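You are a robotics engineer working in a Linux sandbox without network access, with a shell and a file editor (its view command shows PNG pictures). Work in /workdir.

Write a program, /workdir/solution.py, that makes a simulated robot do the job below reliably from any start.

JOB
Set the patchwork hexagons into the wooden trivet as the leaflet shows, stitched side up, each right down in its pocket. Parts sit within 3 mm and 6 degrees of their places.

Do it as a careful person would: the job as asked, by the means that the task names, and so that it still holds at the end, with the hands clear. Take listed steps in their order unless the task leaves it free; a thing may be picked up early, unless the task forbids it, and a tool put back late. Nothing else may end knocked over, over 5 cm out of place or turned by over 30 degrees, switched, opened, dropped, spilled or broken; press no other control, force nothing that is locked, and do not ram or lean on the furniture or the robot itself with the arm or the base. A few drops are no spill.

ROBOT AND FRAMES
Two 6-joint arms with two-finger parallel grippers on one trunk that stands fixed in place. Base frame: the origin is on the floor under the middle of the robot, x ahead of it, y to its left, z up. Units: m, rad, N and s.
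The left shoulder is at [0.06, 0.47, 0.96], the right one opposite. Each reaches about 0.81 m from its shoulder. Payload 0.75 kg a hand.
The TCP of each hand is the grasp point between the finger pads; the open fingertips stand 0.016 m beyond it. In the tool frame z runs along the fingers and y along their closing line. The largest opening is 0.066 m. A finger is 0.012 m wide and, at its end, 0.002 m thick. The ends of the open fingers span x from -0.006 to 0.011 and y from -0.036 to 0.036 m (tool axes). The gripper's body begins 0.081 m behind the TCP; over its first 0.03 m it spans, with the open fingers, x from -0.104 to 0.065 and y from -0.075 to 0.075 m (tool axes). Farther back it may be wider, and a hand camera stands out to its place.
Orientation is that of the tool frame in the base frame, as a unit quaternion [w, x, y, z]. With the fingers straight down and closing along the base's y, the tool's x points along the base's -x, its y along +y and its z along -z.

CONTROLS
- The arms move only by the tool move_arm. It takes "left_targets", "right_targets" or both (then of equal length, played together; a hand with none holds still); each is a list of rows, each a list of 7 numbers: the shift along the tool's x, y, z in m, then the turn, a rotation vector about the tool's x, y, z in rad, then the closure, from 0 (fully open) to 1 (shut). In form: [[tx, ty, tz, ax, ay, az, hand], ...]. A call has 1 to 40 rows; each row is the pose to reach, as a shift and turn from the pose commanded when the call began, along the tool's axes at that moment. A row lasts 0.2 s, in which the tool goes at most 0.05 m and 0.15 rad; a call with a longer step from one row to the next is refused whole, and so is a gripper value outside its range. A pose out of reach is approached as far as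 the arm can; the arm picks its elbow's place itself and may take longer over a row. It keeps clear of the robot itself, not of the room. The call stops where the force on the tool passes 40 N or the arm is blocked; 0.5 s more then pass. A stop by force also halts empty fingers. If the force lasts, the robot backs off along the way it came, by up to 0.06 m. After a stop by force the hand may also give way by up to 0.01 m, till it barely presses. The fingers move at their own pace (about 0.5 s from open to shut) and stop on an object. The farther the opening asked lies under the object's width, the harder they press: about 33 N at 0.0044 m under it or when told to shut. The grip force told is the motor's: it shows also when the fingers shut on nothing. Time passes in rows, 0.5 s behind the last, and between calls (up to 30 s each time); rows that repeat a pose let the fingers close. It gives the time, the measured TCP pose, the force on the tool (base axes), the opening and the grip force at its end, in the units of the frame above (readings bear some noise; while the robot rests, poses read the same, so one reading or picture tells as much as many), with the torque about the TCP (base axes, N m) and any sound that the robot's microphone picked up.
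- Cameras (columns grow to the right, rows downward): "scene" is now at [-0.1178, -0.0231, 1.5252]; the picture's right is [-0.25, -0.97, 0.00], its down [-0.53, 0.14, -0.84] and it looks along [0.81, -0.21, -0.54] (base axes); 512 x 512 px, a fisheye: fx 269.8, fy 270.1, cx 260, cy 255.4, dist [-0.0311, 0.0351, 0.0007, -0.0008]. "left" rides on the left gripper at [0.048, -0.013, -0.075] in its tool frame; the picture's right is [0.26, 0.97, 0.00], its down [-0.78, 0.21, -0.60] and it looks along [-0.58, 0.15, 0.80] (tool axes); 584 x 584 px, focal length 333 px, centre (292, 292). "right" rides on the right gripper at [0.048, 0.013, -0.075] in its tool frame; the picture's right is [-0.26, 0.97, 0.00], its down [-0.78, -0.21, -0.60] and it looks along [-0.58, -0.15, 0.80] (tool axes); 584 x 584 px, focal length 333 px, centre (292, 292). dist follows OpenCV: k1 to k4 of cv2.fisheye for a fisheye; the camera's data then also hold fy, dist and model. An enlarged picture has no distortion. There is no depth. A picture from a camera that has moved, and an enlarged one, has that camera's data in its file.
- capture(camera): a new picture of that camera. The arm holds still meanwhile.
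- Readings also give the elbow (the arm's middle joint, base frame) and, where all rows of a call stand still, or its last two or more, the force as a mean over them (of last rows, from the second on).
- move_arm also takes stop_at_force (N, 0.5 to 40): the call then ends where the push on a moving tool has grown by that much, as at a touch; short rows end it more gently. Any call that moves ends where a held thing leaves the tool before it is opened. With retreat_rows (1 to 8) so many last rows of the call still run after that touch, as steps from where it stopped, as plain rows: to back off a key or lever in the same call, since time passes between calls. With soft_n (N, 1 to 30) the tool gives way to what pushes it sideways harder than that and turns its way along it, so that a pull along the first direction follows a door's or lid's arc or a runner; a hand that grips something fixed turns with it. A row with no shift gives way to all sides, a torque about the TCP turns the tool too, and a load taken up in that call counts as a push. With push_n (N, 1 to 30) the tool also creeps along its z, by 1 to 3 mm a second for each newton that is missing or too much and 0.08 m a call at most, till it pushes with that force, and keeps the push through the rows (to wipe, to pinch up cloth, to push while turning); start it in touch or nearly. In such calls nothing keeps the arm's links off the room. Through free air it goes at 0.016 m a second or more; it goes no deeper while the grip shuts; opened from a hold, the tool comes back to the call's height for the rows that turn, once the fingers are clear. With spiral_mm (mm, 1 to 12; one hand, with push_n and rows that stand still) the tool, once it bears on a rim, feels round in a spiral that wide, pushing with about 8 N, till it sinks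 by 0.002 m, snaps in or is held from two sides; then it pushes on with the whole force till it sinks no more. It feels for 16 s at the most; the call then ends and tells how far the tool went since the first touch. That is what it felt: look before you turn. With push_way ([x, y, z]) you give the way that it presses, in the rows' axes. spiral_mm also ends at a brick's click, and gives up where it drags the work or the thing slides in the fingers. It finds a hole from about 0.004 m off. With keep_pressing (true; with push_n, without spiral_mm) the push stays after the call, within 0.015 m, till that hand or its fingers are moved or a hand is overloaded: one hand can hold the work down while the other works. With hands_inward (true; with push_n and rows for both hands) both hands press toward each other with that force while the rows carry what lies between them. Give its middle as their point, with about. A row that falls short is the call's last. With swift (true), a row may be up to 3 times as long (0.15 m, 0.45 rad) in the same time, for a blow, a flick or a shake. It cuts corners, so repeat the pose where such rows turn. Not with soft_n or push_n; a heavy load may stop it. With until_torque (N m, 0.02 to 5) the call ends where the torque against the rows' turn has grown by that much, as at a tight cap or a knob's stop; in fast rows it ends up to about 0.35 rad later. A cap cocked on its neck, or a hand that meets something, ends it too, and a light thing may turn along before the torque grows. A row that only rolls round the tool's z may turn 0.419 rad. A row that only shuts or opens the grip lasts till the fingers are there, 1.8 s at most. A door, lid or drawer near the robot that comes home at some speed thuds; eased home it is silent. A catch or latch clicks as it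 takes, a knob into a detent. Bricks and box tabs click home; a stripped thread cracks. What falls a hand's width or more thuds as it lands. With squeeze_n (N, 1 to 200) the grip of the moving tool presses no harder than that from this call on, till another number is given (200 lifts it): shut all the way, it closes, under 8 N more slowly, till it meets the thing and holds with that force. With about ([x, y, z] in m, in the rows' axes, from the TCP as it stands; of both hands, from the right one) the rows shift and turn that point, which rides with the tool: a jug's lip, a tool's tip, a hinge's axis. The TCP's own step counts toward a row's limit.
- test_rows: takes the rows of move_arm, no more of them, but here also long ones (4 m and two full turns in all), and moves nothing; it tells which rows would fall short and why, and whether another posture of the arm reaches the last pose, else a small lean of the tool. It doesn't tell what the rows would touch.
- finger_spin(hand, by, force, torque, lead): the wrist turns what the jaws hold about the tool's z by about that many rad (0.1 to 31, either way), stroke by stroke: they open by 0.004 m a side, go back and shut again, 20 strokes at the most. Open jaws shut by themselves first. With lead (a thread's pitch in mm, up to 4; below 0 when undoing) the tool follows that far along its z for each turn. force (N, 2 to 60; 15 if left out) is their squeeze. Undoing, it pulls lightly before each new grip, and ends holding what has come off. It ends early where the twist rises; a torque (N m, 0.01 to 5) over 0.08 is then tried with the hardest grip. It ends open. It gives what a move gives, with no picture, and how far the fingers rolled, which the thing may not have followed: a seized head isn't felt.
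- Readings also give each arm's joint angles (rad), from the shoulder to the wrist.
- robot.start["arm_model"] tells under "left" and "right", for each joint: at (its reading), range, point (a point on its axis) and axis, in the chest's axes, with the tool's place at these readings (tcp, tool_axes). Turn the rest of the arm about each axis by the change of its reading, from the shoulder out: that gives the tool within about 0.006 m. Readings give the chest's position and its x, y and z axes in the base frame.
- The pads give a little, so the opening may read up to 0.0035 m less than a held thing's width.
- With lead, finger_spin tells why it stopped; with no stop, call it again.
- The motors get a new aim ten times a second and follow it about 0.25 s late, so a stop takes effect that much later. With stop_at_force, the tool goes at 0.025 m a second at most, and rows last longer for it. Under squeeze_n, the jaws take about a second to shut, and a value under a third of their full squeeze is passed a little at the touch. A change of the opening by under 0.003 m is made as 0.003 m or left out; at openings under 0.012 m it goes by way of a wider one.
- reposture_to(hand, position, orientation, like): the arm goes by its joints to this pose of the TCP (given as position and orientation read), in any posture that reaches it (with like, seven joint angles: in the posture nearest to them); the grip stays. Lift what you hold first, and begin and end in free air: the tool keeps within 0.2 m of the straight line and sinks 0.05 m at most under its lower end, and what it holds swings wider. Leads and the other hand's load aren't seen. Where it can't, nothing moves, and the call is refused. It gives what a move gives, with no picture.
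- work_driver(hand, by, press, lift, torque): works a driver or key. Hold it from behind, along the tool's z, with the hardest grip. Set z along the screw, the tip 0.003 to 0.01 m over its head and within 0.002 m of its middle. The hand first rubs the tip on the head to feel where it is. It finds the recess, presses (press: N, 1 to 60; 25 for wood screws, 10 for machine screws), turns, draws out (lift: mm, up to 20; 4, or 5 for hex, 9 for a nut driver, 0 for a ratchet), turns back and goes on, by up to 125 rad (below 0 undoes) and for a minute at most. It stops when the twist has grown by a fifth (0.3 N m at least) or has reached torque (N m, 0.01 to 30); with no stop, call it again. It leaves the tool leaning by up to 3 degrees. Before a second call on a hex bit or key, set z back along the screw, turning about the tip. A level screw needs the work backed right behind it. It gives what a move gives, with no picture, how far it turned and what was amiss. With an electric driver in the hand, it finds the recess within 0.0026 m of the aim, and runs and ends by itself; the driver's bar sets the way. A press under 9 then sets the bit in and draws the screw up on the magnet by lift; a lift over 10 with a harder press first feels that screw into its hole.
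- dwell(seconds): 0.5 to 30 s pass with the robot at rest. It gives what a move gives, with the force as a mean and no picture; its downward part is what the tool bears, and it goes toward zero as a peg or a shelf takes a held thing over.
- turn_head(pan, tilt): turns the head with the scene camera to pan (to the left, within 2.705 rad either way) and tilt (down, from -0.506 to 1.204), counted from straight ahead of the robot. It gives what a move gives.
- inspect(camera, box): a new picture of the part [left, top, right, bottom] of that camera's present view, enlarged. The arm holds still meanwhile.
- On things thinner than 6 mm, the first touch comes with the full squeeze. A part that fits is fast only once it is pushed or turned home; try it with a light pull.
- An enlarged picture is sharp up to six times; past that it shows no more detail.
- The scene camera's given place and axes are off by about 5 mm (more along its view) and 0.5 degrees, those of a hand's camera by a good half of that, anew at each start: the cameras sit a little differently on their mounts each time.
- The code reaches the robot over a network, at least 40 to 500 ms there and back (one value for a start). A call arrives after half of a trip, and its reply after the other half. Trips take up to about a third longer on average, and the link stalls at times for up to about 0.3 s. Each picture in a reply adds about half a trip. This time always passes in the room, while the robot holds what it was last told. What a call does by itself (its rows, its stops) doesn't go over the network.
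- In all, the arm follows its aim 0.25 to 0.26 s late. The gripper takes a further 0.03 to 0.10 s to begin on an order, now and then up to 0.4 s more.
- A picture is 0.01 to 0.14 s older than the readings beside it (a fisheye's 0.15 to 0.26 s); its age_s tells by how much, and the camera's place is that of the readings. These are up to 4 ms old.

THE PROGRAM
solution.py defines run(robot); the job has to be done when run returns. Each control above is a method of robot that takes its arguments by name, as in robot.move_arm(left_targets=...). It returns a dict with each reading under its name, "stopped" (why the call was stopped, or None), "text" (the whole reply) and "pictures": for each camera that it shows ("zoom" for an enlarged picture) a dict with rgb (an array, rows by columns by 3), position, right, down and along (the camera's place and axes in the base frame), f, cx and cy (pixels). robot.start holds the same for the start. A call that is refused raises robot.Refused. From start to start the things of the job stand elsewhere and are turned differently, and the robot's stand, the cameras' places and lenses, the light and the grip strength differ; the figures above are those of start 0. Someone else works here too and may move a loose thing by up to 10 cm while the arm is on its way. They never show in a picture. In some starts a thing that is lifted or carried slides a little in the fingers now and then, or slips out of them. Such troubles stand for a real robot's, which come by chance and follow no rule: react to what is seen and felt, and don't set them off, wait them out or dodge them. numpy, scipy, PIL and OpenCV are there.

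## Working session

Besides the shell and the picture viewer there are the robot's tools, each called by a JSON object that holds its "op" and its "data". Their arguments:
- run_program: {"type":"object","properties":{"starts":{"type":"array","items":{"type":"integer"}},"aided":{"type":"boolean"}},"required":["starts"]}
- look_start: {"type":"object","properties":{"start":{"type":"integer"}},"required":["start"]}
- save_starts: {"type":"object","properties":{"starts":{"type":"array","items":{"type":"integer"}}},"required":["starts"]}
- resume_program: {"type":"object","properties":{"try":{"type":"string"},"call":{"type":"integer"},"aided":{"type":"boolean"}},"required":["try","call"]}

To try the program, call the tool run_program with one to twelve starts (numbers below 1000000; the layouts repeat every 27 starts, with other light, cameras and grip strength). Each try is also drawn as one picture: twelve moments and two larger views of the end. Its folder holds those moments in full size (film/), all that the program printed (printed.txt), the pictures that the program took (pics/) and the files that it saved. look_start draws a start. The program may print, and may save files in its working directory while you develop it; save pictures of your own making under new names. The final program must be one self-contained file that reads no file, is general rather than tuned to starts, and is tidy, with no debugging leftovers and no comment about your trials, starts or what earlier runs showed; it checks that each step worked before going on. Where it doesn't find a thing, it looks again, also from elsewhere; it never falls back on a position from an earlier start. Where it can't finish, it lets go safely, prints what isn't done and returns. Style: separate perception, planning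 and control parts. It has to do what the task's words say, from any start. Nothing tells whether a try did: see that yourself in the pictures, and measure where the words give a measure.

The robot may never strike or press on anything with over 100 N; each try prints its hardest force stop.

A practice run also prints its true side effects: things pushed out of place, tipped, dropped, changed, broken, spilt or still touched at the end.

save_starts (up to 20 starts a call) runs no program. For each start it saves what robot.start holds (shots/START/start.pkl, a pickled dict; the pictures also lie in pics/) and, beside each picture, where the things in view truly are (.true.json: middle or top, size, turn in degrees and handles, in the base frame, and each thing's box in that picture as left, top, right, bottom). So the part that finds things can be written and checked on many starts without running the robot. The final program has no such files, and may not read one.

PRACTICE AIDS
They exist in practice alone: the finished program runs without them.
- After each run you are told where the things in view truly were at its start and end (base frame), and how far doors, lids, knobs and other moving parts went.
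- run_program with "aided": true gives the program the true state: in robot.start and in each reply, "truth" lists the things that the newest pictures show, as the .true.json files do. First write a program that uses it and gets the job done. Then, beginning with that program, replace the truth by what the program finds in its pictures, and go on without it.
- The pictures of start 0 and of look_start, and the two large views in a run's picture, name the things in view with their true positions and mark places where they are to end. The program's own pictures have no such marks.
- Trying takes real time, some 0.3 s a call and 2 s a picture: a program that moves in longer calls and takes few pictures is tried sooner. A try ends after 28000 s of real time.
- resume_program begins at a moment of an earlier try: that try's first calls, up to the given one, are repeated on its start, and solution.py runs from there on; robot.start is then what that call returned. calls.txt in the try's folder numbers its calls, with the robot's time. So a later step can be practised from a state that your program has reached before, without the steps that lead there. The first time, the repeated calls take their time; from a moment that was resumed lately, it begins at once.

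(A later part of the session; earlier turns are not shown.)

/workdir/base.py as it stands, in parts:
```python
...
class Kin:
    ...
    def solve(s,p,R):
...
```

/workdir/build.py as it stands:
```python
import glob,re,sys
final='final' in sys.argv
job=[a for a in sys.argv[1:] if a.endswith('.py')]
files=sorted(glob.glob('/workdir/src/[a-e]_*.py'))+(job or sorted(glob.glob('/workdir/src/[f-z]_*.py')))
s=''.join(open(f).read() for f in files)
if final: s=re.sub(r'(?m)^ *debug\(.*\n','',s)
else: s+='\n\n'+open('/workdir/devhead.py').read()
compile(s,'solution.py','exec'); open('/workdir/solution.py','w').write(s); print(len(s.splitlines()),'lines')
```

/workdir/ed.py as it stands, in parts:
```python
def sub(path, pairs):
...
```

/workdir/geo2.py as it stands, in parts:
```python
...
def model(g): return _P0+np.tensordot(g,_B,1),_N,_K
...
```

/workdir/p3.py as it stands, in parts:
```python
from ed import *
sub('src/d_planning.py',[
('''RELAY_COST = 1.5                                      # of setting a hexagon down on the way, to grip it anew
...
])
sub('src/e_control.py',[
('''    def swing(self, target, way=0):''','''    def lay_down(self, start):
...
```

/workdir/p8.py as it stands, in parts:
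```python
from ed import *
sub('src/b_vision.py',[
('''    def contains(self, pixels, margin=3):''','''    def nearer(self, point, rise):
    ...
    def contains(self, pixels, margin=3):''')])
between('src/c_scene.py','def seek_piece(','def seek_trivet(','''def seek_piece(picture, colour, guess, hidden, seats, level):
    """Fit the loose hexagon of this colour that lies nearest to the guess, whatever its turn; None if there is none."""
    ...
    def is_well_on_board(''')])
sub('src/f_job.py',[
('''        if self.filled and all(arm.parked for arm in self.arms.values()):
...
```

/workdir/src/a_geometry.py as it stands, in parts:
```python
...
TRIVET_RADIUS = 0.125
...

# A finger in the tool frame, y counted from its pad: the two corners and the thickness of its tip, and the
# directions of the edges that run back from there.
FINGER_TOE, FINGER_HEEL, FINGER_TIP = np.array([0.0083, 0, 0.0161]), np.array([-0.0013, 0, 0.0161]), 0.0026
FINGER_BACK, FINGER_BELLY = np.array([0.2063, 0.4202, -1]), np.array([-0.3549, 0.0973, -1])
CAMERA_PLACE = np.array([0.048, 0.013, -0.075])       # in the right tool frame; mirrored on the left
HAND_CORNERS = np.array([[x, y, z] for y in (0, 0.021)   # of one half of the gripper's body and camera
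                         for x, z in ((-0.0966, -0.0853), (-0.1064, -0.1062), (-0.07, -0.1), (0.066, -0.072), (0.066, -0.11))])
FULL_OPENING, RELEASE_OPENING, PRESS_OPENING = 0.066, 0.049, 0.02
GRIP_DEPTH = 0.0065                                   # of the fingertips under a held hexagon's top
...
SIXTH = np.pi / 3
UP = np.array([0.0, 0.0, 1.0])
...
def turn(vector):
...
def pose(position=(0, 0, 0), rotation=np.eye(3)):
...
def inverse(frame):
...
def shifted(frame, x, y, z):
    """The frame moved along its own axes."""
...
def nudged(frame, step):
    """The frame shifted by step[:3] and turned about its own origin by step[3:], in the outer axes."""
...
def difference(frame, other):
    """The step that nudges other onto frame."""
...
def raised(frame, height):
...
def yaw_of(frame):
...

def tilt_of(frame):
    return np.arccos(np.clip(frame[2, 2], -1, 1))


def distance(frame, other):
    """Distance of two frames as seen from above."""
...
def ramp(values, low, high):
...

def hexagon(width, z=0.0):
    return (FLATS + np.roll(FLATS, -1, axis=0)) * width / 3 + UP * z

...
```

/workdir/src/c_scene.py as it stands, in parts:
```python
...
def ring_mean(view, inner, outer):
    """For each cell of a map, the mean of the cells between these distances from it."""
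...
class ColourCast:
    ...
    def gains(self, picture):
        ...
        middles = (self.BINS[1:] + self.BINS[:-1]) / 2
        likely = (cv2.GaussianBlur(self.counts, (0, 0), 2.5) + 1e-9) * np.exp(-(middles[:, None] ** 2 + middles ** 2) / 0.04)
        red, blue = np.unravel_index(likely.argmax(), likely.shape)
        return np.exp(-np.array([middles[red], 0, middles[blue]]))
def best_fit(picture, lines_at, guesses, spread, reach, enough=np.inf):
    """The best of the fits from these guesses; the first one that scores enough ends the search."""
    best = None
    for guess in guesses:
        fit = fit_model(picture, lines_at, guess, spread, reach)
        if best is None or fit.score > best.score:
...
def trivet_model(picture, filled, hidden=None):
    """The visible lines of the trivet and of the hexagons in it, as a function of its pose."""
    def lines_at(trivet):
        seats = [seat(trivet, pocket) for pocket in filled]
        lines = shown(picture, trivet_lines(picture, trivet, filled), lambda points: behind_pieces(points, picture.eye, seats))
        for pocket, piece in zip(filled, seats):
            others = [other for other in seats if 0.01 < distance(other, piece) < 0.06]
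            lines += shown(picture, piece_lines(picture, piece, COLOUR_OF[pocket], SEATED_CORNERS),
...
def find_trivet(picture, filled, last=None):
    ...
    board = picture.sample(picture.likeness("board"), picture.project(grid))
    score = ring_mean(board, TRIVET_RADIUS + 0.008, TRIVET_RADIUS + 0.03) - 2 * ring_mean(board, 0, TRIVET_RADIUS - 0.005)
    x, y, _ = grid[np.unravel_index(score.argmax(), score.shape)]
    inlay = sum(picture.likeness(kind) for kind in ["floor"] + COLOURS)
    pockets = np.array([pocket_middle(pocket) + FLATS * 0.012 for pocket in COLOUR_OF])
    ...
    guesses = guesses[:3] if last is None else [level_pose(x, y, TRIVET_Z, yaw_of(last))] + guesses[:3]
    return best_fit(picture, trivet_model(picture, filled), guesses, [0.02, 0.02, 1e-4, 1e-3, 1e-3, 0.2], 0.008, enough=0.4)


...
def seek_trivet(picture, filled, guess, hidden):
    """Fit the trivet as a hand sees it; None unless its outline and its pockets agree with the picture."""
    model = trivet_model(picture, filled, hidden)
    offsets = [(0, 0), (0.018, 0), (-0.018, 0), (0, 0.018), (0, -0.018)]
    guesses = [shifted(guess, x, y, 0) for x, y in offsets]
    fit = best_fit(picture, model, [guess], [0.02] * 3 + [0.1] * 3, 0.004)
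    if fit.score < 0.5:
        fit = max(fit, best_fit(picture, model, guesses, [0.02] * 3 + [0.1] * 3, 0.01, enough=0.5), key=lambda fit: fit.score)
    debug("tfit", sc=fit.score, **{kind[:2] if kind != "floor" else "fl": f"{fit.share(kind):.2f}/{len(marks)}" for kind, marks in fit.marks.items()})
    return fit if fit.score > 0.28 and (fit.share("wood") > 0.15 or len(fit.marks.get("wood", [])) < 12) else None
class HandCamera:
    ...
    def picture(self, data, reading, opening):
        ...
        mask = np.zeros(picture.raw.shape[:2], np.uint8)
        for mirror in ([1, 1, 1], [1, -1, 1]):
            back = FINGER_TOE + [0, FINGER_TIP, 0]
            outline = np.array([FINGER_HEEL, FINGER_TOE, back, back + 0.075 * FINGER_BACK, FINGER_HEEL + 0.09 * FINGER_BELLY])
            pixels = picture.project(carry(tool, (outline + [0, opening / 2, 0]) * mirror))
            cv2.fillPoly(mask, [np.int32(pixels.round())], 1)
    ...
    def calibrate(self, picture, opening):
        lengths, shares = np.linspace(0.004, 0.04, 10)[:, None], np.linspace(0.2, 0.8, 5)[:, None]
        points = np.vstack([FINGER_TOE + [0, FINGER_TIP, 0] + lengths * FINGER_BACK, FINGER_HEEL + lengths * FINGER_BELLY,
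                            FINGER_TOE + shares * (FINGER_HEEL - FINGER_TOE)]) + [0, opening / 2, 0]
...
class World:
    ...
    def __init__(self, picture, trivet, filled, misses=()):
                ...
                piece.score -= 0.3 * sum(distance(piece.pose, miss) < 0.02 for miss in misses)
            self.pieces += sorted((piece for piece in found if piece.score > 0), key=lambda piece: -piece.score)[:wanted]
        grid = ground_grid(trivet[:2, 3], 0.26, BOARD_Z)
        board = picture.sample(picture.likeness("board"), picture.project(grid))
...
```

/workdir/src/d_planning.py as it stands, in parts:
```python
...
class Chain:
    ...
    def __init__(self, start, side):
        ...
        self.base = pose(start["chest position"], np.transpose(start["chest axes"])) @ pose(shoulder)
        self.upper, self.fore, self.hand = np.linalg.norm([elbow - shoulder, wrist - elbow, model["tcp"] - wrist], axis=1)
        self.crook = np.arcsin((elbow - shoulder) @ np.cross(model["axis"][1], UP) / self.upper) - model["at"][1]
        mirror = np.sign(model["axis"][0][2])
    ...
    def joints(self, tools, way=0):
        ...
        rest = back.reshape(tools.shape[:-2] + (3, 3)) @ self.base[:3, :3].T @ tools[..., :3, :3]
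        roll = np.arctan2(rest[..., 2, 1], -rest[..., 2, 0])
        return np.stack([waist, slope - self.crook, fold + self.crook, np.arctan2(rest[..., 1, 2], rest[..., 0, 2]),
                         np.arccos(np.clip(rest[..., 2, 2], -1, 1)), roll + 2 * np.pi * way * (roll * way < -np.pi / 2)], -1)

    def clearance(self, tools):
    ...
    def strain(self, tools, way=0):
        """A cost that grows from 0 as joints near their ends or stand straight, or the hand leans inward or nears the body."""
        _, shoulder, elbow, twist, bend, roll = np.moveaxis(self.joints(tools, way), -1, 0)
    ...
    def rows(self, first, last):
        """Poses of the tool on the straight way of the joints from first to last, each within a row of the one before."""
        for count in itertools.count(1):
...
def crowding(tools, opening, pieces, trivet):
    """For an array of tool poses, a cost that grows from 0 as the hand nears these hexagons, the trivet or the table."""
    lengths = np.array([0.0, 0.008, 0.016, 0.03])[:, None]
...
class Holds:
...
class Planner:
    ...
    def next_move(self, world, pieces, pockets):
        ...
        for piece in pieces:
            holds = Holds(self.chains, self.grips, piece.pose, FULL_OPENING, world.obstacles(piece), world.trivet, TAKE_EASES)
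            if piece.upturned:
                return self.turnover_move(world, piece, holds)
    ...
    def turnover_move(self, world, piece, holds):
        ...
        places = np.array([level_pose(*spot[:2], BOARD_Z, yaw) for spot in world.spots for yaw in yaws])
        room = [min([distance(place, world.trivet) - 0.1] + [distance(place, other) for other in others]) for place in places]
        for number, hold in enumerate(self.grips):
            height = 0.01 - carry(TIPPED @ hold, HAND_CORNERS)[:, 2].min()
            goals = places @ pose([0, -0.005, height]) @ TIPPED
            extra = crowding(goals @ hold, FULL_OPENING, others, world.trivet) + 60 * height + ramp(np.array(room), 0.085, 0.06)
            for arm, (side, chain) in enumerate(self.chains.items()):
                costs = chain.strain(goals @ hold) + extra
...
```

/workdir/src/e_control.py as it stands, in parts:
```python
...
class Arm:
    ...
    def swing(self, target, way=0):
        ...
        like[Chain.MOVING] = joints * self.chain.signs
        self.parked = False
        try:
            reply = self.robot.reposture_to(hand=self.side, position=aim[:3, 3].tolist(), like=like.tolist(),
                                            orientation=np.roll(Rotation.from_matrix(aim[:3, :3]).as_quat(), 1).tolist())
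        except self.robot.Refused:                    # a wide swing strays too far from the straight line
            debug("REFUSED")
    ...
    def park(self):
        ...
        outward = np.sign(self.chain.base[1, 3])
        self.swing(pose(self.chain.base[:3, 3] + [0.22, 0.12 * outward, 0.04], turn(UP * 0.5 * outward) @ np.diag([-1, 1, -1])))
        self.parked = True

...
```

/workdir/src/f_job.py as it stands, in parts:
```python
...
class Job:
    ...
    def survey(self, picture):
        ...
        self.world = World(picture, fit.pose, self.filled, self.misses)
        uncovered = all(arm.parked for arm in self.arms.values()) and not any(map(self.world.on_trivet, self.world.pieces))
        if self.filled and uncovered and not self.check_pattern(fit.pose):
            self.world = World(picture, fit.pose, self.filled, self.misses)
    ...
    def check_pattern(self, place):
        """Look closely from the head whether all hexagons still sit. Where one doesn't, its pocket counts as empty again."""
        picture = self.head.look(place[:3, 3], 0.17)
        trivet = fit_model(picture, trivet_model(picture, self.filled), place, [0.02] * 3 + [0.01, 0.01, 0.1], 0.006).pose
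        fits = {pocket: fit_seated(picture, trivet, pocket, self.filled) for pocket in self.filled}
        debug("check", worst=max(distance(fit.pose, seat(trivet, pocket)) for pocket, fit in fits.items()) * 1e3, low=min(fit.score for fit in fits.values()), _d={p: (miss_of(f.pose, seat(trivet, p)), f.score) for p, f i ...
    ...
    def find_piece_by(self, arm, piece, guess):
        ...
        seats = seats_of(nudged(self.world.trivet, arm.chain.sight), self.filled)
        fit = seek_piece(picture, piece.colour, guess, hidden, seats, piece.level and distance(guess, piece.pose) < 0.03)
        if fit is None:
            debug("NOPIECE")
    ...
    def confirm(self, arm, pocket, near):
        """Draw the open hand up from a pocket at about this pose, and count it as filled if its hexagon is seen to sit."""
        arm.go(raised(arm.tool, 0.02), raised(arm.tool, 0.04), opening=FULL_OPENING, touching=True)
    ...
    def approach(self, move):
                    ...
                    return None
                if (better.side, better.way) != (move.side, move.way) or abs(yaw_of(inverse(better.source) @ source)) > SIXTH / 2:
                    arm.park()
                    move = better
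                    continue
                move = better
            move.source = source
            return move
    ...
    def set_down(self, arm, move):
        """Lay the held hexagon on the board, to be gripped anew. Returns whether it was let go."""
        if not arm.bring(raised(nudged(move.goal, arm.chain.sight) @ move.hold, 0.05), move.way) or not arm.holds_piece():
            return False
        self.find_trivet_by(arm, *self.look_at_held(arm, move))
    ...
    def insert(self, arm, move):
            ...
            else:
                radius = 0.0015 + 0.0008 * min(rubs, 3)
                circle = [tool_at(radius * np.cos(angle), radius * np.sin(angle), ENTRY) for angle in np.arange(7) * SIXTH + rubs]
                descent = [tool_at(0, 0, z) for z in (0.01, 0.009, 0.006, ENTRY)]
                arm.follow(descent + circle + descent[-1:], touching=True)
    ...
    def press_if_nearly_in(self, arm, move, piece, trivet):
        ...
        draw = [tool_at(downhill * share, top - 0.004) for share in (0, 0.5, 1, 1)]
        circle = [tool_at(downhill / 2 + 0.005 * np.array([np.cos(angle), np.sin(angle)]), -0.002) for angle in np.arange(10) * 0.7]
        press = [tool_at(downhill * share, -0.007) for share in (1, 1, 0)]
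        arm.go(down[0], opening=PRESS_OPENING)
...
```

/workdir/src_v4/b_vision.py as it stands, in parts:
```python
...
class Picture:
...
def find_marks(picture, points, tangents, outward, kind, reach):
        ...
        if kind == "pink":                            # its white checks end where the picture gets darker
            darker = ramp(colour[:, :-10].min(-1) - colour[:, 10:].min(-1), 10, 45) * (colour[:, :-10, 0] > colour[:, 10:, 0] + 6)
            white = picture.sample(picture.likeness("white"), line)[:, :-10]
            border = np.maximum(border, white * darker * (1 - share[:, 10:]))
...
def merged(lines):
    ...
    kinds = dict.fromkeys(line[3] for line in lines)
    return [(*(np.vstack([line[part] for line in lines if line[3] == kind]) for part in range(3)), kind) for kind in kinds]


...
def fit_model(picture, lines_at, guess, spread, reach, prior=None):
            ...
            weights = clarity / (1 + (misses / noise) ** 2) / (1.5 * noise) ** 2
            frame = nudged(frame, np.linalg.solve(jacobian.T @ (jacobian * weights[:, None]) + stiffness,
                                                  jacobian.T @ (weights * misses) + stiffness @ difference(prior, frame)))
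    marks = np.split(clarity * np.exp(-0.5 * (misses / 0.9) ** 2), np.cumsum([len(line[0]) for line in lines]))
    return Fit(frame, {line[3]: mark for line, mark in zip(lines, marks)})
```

```bash
cd /workdir && export OMP_NUM_THREADS=1 && cp -r src src_v5pre && python - <<'E'
from ed import *
sub('src/a_geometry.py',[
('''HAND_CORNERS = np.array([[x, y, z] for y in (0, 0.021)   # of one half of the gripper's body and camera
                         for x, z in ((-0.0966, -0.0853), (-0.1064, -0.1062), (-0.07, -0.1), (0.066, -0.072), (0.066, -0.11))])
''',''),
('''CAMERA_PLACE = np''','''# Outermost points of one half of the gripper's body and camera, in the tool frame.
HAND_PROFILE = [(-0.0966, -0.0853), (-0.1064, -0.1062), (-0.07, -0.1), (0.066, -0.072), (0.066, -0.11)]
HAND_CORNERS = np.array([[x, y, z] for x, z in HAND_PROFILE for y in (0, 0.021)])

CAMERA_PLACE = np'''),
('''FINGER_BELLY = np.array([0.2063, 0.4202, -1]), np.array([-0.3549, 0.0973, -1])
''','''FINGER_BELLY = np.array([0.2063, 0.4202, -1]), np.array([-0.3549, 0.0973, -1])

'''),
('''def tilt_of(frame):
    return np.arccos(np.clip(frame[2, 2], -1, 1))


''',''),
])
sub('src/b_vision.py',[
('''            darker = ramp(colour[:, :-10].min(-1) - colour[:, 10:].min(-1), 10, 45) * (colour[:, :-10, 0] > colour[:, 10:, 0] + 6)
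''','''            inside, outside = colour[:, :-10], colour[:, 10:]
            darker = ramp(inside.min(-1) - outside.min(-1), 10, 45) * (inside[..., 0] > outside[..., 0] + 6)
'''),
('''    return [(*(np.vstack([line[part] for line in lines if line[3] == kind]) for part in range(3)), kind) for kind in kinds]
''','''    return [(*map(np.vstack, zip(*(line[:3] for line in lines if line[3] == kind))), kind) for kind in kinds]
'''),
('''            frame = nudged(frame, np.linalg.solve(jacobian.T @ (jacobian * weights[:, None]) + stiffness,
                                                  jacobian.T @ (weights * misses) + stiffness @ difference(prior, frame)))
''','''            force = jacobian.T @ (weights * misses) + stiffness @ difference(prior, frame)
            frame = nudged(frame, np.linalg.solve(jacobian.T @ (jacobian * weights[:, None]) + stiffness, force))
'''),
])
sub('src/c_scene.py',[
('''        likely = (cv2.GaussianBlur(self.counts, (0, 0), 2.5) + 1e-9) * np.exp(-(middles[:, None] ** 2 + middles ** 2) / 0.04)
''','''        greyness = np.exp(-(middles[:, None] ** 2 + middles ** 2) / 0.04)
        likely = (cv2.GaussianBlur(self.counts, (0, 0), 2.5) + 1e-9) * greyness
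'''),
('''        lines = shown(picture, trivet_lines(picture, trivet, filled), lambda points: behind_pieces(points, picture.eye, seats))
''','''        lines = shown(picture, trivet_lines(picture, trivet, filled),
                      lambda points: behind_pieces(points, picture.eye, seats))
'''),
('''    score = ring_mean(board, TRIVET_RADIUS + 0.008, TRIVET_RADIUS + 0.03) - 2 * ring_mean(board, 0, TRIVET_RADIUS - 0.005)
''','''    score = ring_mean(board, TRIVET_RADIUS + 0.008, TRIVET_RADIUS + 0.03)
    score -= 2 * ring_mean(board, 0, TRIVET_RADIUS - 0.005)
'''),
('''    return best_fit(picture, trivet_model(picture, filled), guesses, [0.02, 0.02, 1e-4, 1e-3, 1e-3, 0.2], 0.008, enough=0.4)
''','''    spread = [0.02, 0.02, 1e-4, 1e-3, 1e-3, 0.2]
    return best_fit(picture, trivet_model(picture, filled), guesses, spread, 0.008, enough=0.4)
'''),
('''    best = None
    for place, yaw in itertools.product(sorted(places, key=remoteness)[:1] + [guess[:3, 3]], (0, SIXTH / 3, -SIXTH / 3)):
''','''    places, best = sorted(places, key=remoteness)[:1] + [guess[:3, 3]], None
    for place, yaw in itertools.product(places, (0, SIXTH / 3, -SIXTH / 3)):
'''),
('''    model = trivet_model(picture, filled, hidden)
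    offsets = [(0, 0), (0.018, 0), (-0.018, 0), (0, 0.018), (0, -0.018)]
    guesses = [shifted(guess, x, y, 0) for x, y in offsets]
    fit = best_fit(picture, model, [guess], [0.02] * 3 + [0.1] * 3, 0.004)
    if fit.score < 0.5:
        fit = max(fit, best_fit(picture, model, guesses, [0.02] * 3 + [0.1] * 3, 0.01, enough=0.5), key=lambda fit: fit.score)
''','''    model, spread = trivet_model(picture, filled, hidden), [0.02] * 3 + [0.1] * 3
    fit = fit_model(picture, model, guess, spread, 0.004)
    if fit.score < 0.5:
        guesses = [shifted(guess, x, y, 0) for x, y in ((0, 0), (0.018, 0), (-0.018, 0), (0, 0.018), (0, -0.018))]
        fit = max(fit, best_fit(picture, model, guesses, spread, 0.01, enough=0.5), key=lambda fit: fit.score)
'''),
('''        for mirror in ([1, 1, 1], [1, -1, 1]):
            back = FINGER_TOE + [0, FINGER_TIP, 0]
            outline = np.array([FINGER_HEEL, FINGER_TOE, back, back + 0.075 * FINGER_BACK, FINGER_HEEL + 0.09 * FINGER_BELLY])
''','''        outline = np.array([FINGER_HEEL, FINGER_TOE, FINGER_NAIL, FINGER_NAIL + 0.075 * FINGER_BACK,
                            FINGER_HEEL + 0.09 * FINGER_BELLY])
        for mirror in ([1, 1, 1], [1, -1, 1]):
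'''),
("np.vstack([FINGER_TOE + [0, FINGER_TIP, 0] + lengths * FINGER_BACK, FINGER_HEEL + lengths * FINGER_BELLY,","np.vstack([FINGER_NAIL + lengths * FINGER_BACK, FINGER_HEEL + lengths * FINGER_BELLY,"),
('''            self.pieces += sorted((piece for piece in found if piece.score > 0), key=lambda piece: -piece.score)[:wanted]
''','''            found.sort(key=lambda piece: -piece.score)
            self.pieces += [piece for piece in found[:wanted] if piece.score > 0]
'''),
('''        return distance(frame, self.trivet) > TRIVET_RADIUS + 0.025 and \\
            picture.sample(picture.likeness("board"), around).sum() > 3 * picture.sample(picture.likeness("wood"), around).sum() + 2
''','''        board, table = (picture.sample(picture.likeness(kind), around).sum() for kind in ("board", "wood"))
        return distance(frame, self.trivet) > TRIVET_RADIUS + 0.025 and board > 3 * table + 2
'''),
])
sub('src/a_geometry.py',[
('''# A finger in the tool frame, y counted from its pad: the two corners and the thickness of its tip, and the
# directions of the edges that run back from there.
FINGER_TOE, FINGER_HEEL, FINGER_TIP = np.array([0.0083, 0, 0.0161]), np.array([-0.0013, 0, 0.0161]), 0.0026
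''','''# A finger in the tool frame, y counted from its pad: two inner corners and an outer corner of its tip, and the
# directions of the edges that run back from there.
FINGER_TOE, FINGER_HEEL, FINGER_NAIL = np.array([[0.0083, 0, 0.0161], [-0.0013, 0, 0.0161], [0.0083, 0.0026, 0.0161]])
''')])
sub('src/d_planning.py',[
('''        self.upper, self.fore, self.hand = np.linalg.norm([elbow - shoulder, wrist - elbow, model["tcp"] - wrist], axis=1)
''','''        links = np.diff([shoulder, elbow, wrist, model["tcp"]], axis=0)
        self.upper, self.fore, self.hand = np.linalg.norm(links, axis=1)
'''),
("np.arcsin((elbow - shoulder) @ np.cross","np.arcsin(links[0] @ np.cross"),
('''        roll = np.arctan2(rest[..., 2, 1], -rest[..., 2, 0])
        return np.stack([waist, slope - self.crook, fold + self.crook, np.arctan2(rest[..., 1, 2], rest[..., 0, 2]),
                         np.arccos(np.clip(rest[..., 2, 2], -1, 1)), roll + 2 * np.pi * way * (roll * way < -np.pi / 2)], -1)
''','''        twist, bend = np.arctan2(rest[..., 1, 2], rest[..., 0, 2]), np.arccos(np.clip(rest[..., 2, 2], -1, 1))
        roll = np.arctan2(rest[..., 2, 1], -rest[..., 2, 0])
        roll = roll + 2 * np.pi * way * (roll * way < -np.pi / 2)
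        return np.stack([waist, slope - self.crook, fold + self.crook, twist, bend, roll], -1)
'''),
('"""A cost that grows from 0 as joints near their ends or stand straight, or the hand leans inward or nears the body."""','"""A cost for joints that near their ends or stand straight, and a hand that leans inward or nears the body."""'),
('"""Poses of the tool on the straight way of the joints from first to last, each within a row of the one before."""','"""Poses of the tool on the joints\' straight way from first to last, each within a row of the one before."""'),
('"""For an array of tool poses, a cost that grows from 0 as the hand nears these hexagons, the trivet or the table."""','"""For an array of tool poses, a cost that grows as the hand nears these hexagons, the trivet or the table."""'),
("np.vstack([FINGER_TOE + [0, FINGER_TIP, 0] + lengths * FINGER_BACK,","np.vstack([FINGER_NAIL + lengths * FINGER_BACK,"),
('''            holds = Holds(self.chains, self.grips, piece.pose, FULL_OPENING, world.obstacles(piece), world.trivet, TAKE_EASES)
''','''            others = world.obstacles(piece)
            holds = Holds(self.chains, self.grips, piece.pose, FULL_OPENING, others, world.trivet, TAKE_EASES)
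'''),
('''        room = [min([distance(place, world.trivet) - 0.1] + [distance(place, other) for other in others]) for place in places]
''','''        room = np.array([min([distance(place, world.trivet) - 0.1] + [distance(place, other) for other in others])
                         for place in places])
'''),
('''            extra = crowding(goals @ hold, FULL_OPENING, others, world.trivet) + 60 * height + ramp(np.array(room), 0.085, 0.06)
''','''            extra = crowding(goals @ hold, FULL_OPENING, others, world.trivet) + 60 * height + ramp(room, 0.085, 0.06)
'''),
])
sub('src/e_control.py',[
('''        self.parked = False
        try:
            reply = self.robot.reposture_to(hand=self.side, position=aim[:3, 3].tolist(), like=like.tolist(),
                                            orientation=np.roll(Rotation.from_matrix(aim[:3, :3]).as_quat(), 1).tolist())
''','''        orientation = np.roll(Rotation.from_matrix(aim[:3, :3]).as_quat(), 1)
        self.parked = False
        try:
            reply = self.robot.reposture_to(hand=self.side, position=aim[:3, 3].tolist(),
                                            orientation=orientation.tolist(), like=like.tolist())
'''),
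('''        self.swing(pose(self.chain.base[:3, 3] + [0.22, 0.12 * outward, 0.04], turn(UP * 0.5 * outward) @ np.diag([-1, 1, -1])))
''','''        place = self.chain.base[:3, 3] + [0.22, 0.12 * outward, 0.04]
        self.swing(pose(place, turn(UP * 0.5 * outward) @ np.diag([-1, 1, -1])))
'''),
])
sub('src/f_job.py',[
('''        uncovered = all(arm.parked for arm in self.arms.values()) and not any(map(self.world.on_trivet, self.world.pieces))
        if self.filled and uncovered and not''','''        covered = any(map(self.world.on_trivet, self.world.pieces)) or not all(arm.parked for arm in self.arms.values())
        if self.filled and not covered and not'''),
('"""Look closely from the head whether all hexagons still sit. Where one doesn\'t, its pocket counts as empty again."""','"""Look closely from the head whether all hexagons still sit. The pocket of one that doesn\'t counts as empty."""'),
('''        trivet = fit_model(picture, trivet_model(picture, self.filled), place, [0.02] * 3 + [0.01, 0.01, 0.1], 0.006).pose
''','''        spread = [0.02] * 3 + [0.01, 0.01, 0.1]
        trivet = fit_model(picture, trivet_model(picture, self.filled), place, spread, 0.006).pose
'''),
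('''        fit = seek_piece(picture, piece.colour, guess, hidden, seats, piece.level and distance(guess, piece.pose) < 0.03)
''','''        level = piece.level and distance(guess, piece.pose) < 0.03
        fit = seek_piece(picture, piece.colour, guess, hidden, seats, level)
'''),
('"""Draw the open hand up from a pocket at about this pose, and count it as filled if its hexagon is seen to sit."""','"""Draw the open hand up from a pocket near this pose, and count it as filled if its hexagon is seen to sit."""'),
('''                if (better.side, better.way) != (move.side, move.way) or abs(yaw_of(inverse(better.source) @ source)) > SIXTH / 2:
                    arm.park()
                    move = better
                    continue
                move = better
''','''                same_flats = abs(yaw_of(inverse(better.source) @ source)) < SIXTH / 2
                same_posture, move = (better.side, better.way) == (move.side, move.way), better
                if not (same_flats and same_posture):
                    arm.park()
                    continue
'''),
('''        if not arm.bring(raised(nudged(move.goal, arm.chain.sight) @ move.hold, 0.05), move.way) or not arm.holds_piece():
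''','''        above = raised(nudged(move.goal, arm.chain.sight) @ move.hold, 0.05)
        if not arm.bring(above, move.way) or not arm.holds_piece():
'''),
('''                radius = 0.0015 + 0.0008 * min(rubs, 3)
                circle = [tool_at(radius * np.cos(angle), radius * np.sin(angle), ENTRY) for angle in np.arange(7) * SIXTH + rubs]
''','''                radius = 0.0015 + 0.0008 * min(rubs, 3)
                circle = [tool_at(*place, ENTRY) for place in radius * directions(np.arange(7) * SIXTH + rubs)]
'''),
('''        circle = [tool_at(downhill / 2 + 0.005 * np.array([np.cos(angle), np.sin(angle)]), -0.002) for angle in np.arange(10) * 0.7]
''','''        circle = [tool_at(downhill / 2 + place, -0.002) for place in 0.005 * directions(np.arange(10) * 0.7)]
'''),
])
sub('src/a_geometry.py',[
('''def hexagon(width''','''def directions(angles):
    return np.c_[np.cos(angles), np.sin(angles)]


def hexagon(width''')])
E
python build.py final && python lint.py; awk 'length>120' solution.py; grep -n FINGER_TIP solution.py; python t4.py 18 3 22; python t10.py 3
```

```text
1476 lines
undefined set()
18 [0.46 0.1 ] rR28:1.6* bL22:0.8 gL22:1.2 1.7
3 [0.46 0.15] rR33:1.6* bL22:0.8 gL22:0.7 1.6
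22 [0.46 0.13] rR28:1.5* bL22:0.8 gL22:0.8 1.7
3 57 L44:3.2 drop18 q[-2.2  0.8  2.6] R40:3.2 drop27 q[ 1.6  1.3 -2.7] L44:2.9 drop18 q[-2.2  0.8  2.6] R44:2.6 drop18 q[ 1.5  1.3 -2.6] L33:5.1 drop41 q[-2.3  1.   2.7] 1.8
```

```bash
cd /workdir && python build.py && rm -rf src_v5 && cp -r src src_v5 && df -h /workdir | tail -1
```

```text
1529 lines
/dev/vda        252G  1.9G   80G   3% /
```

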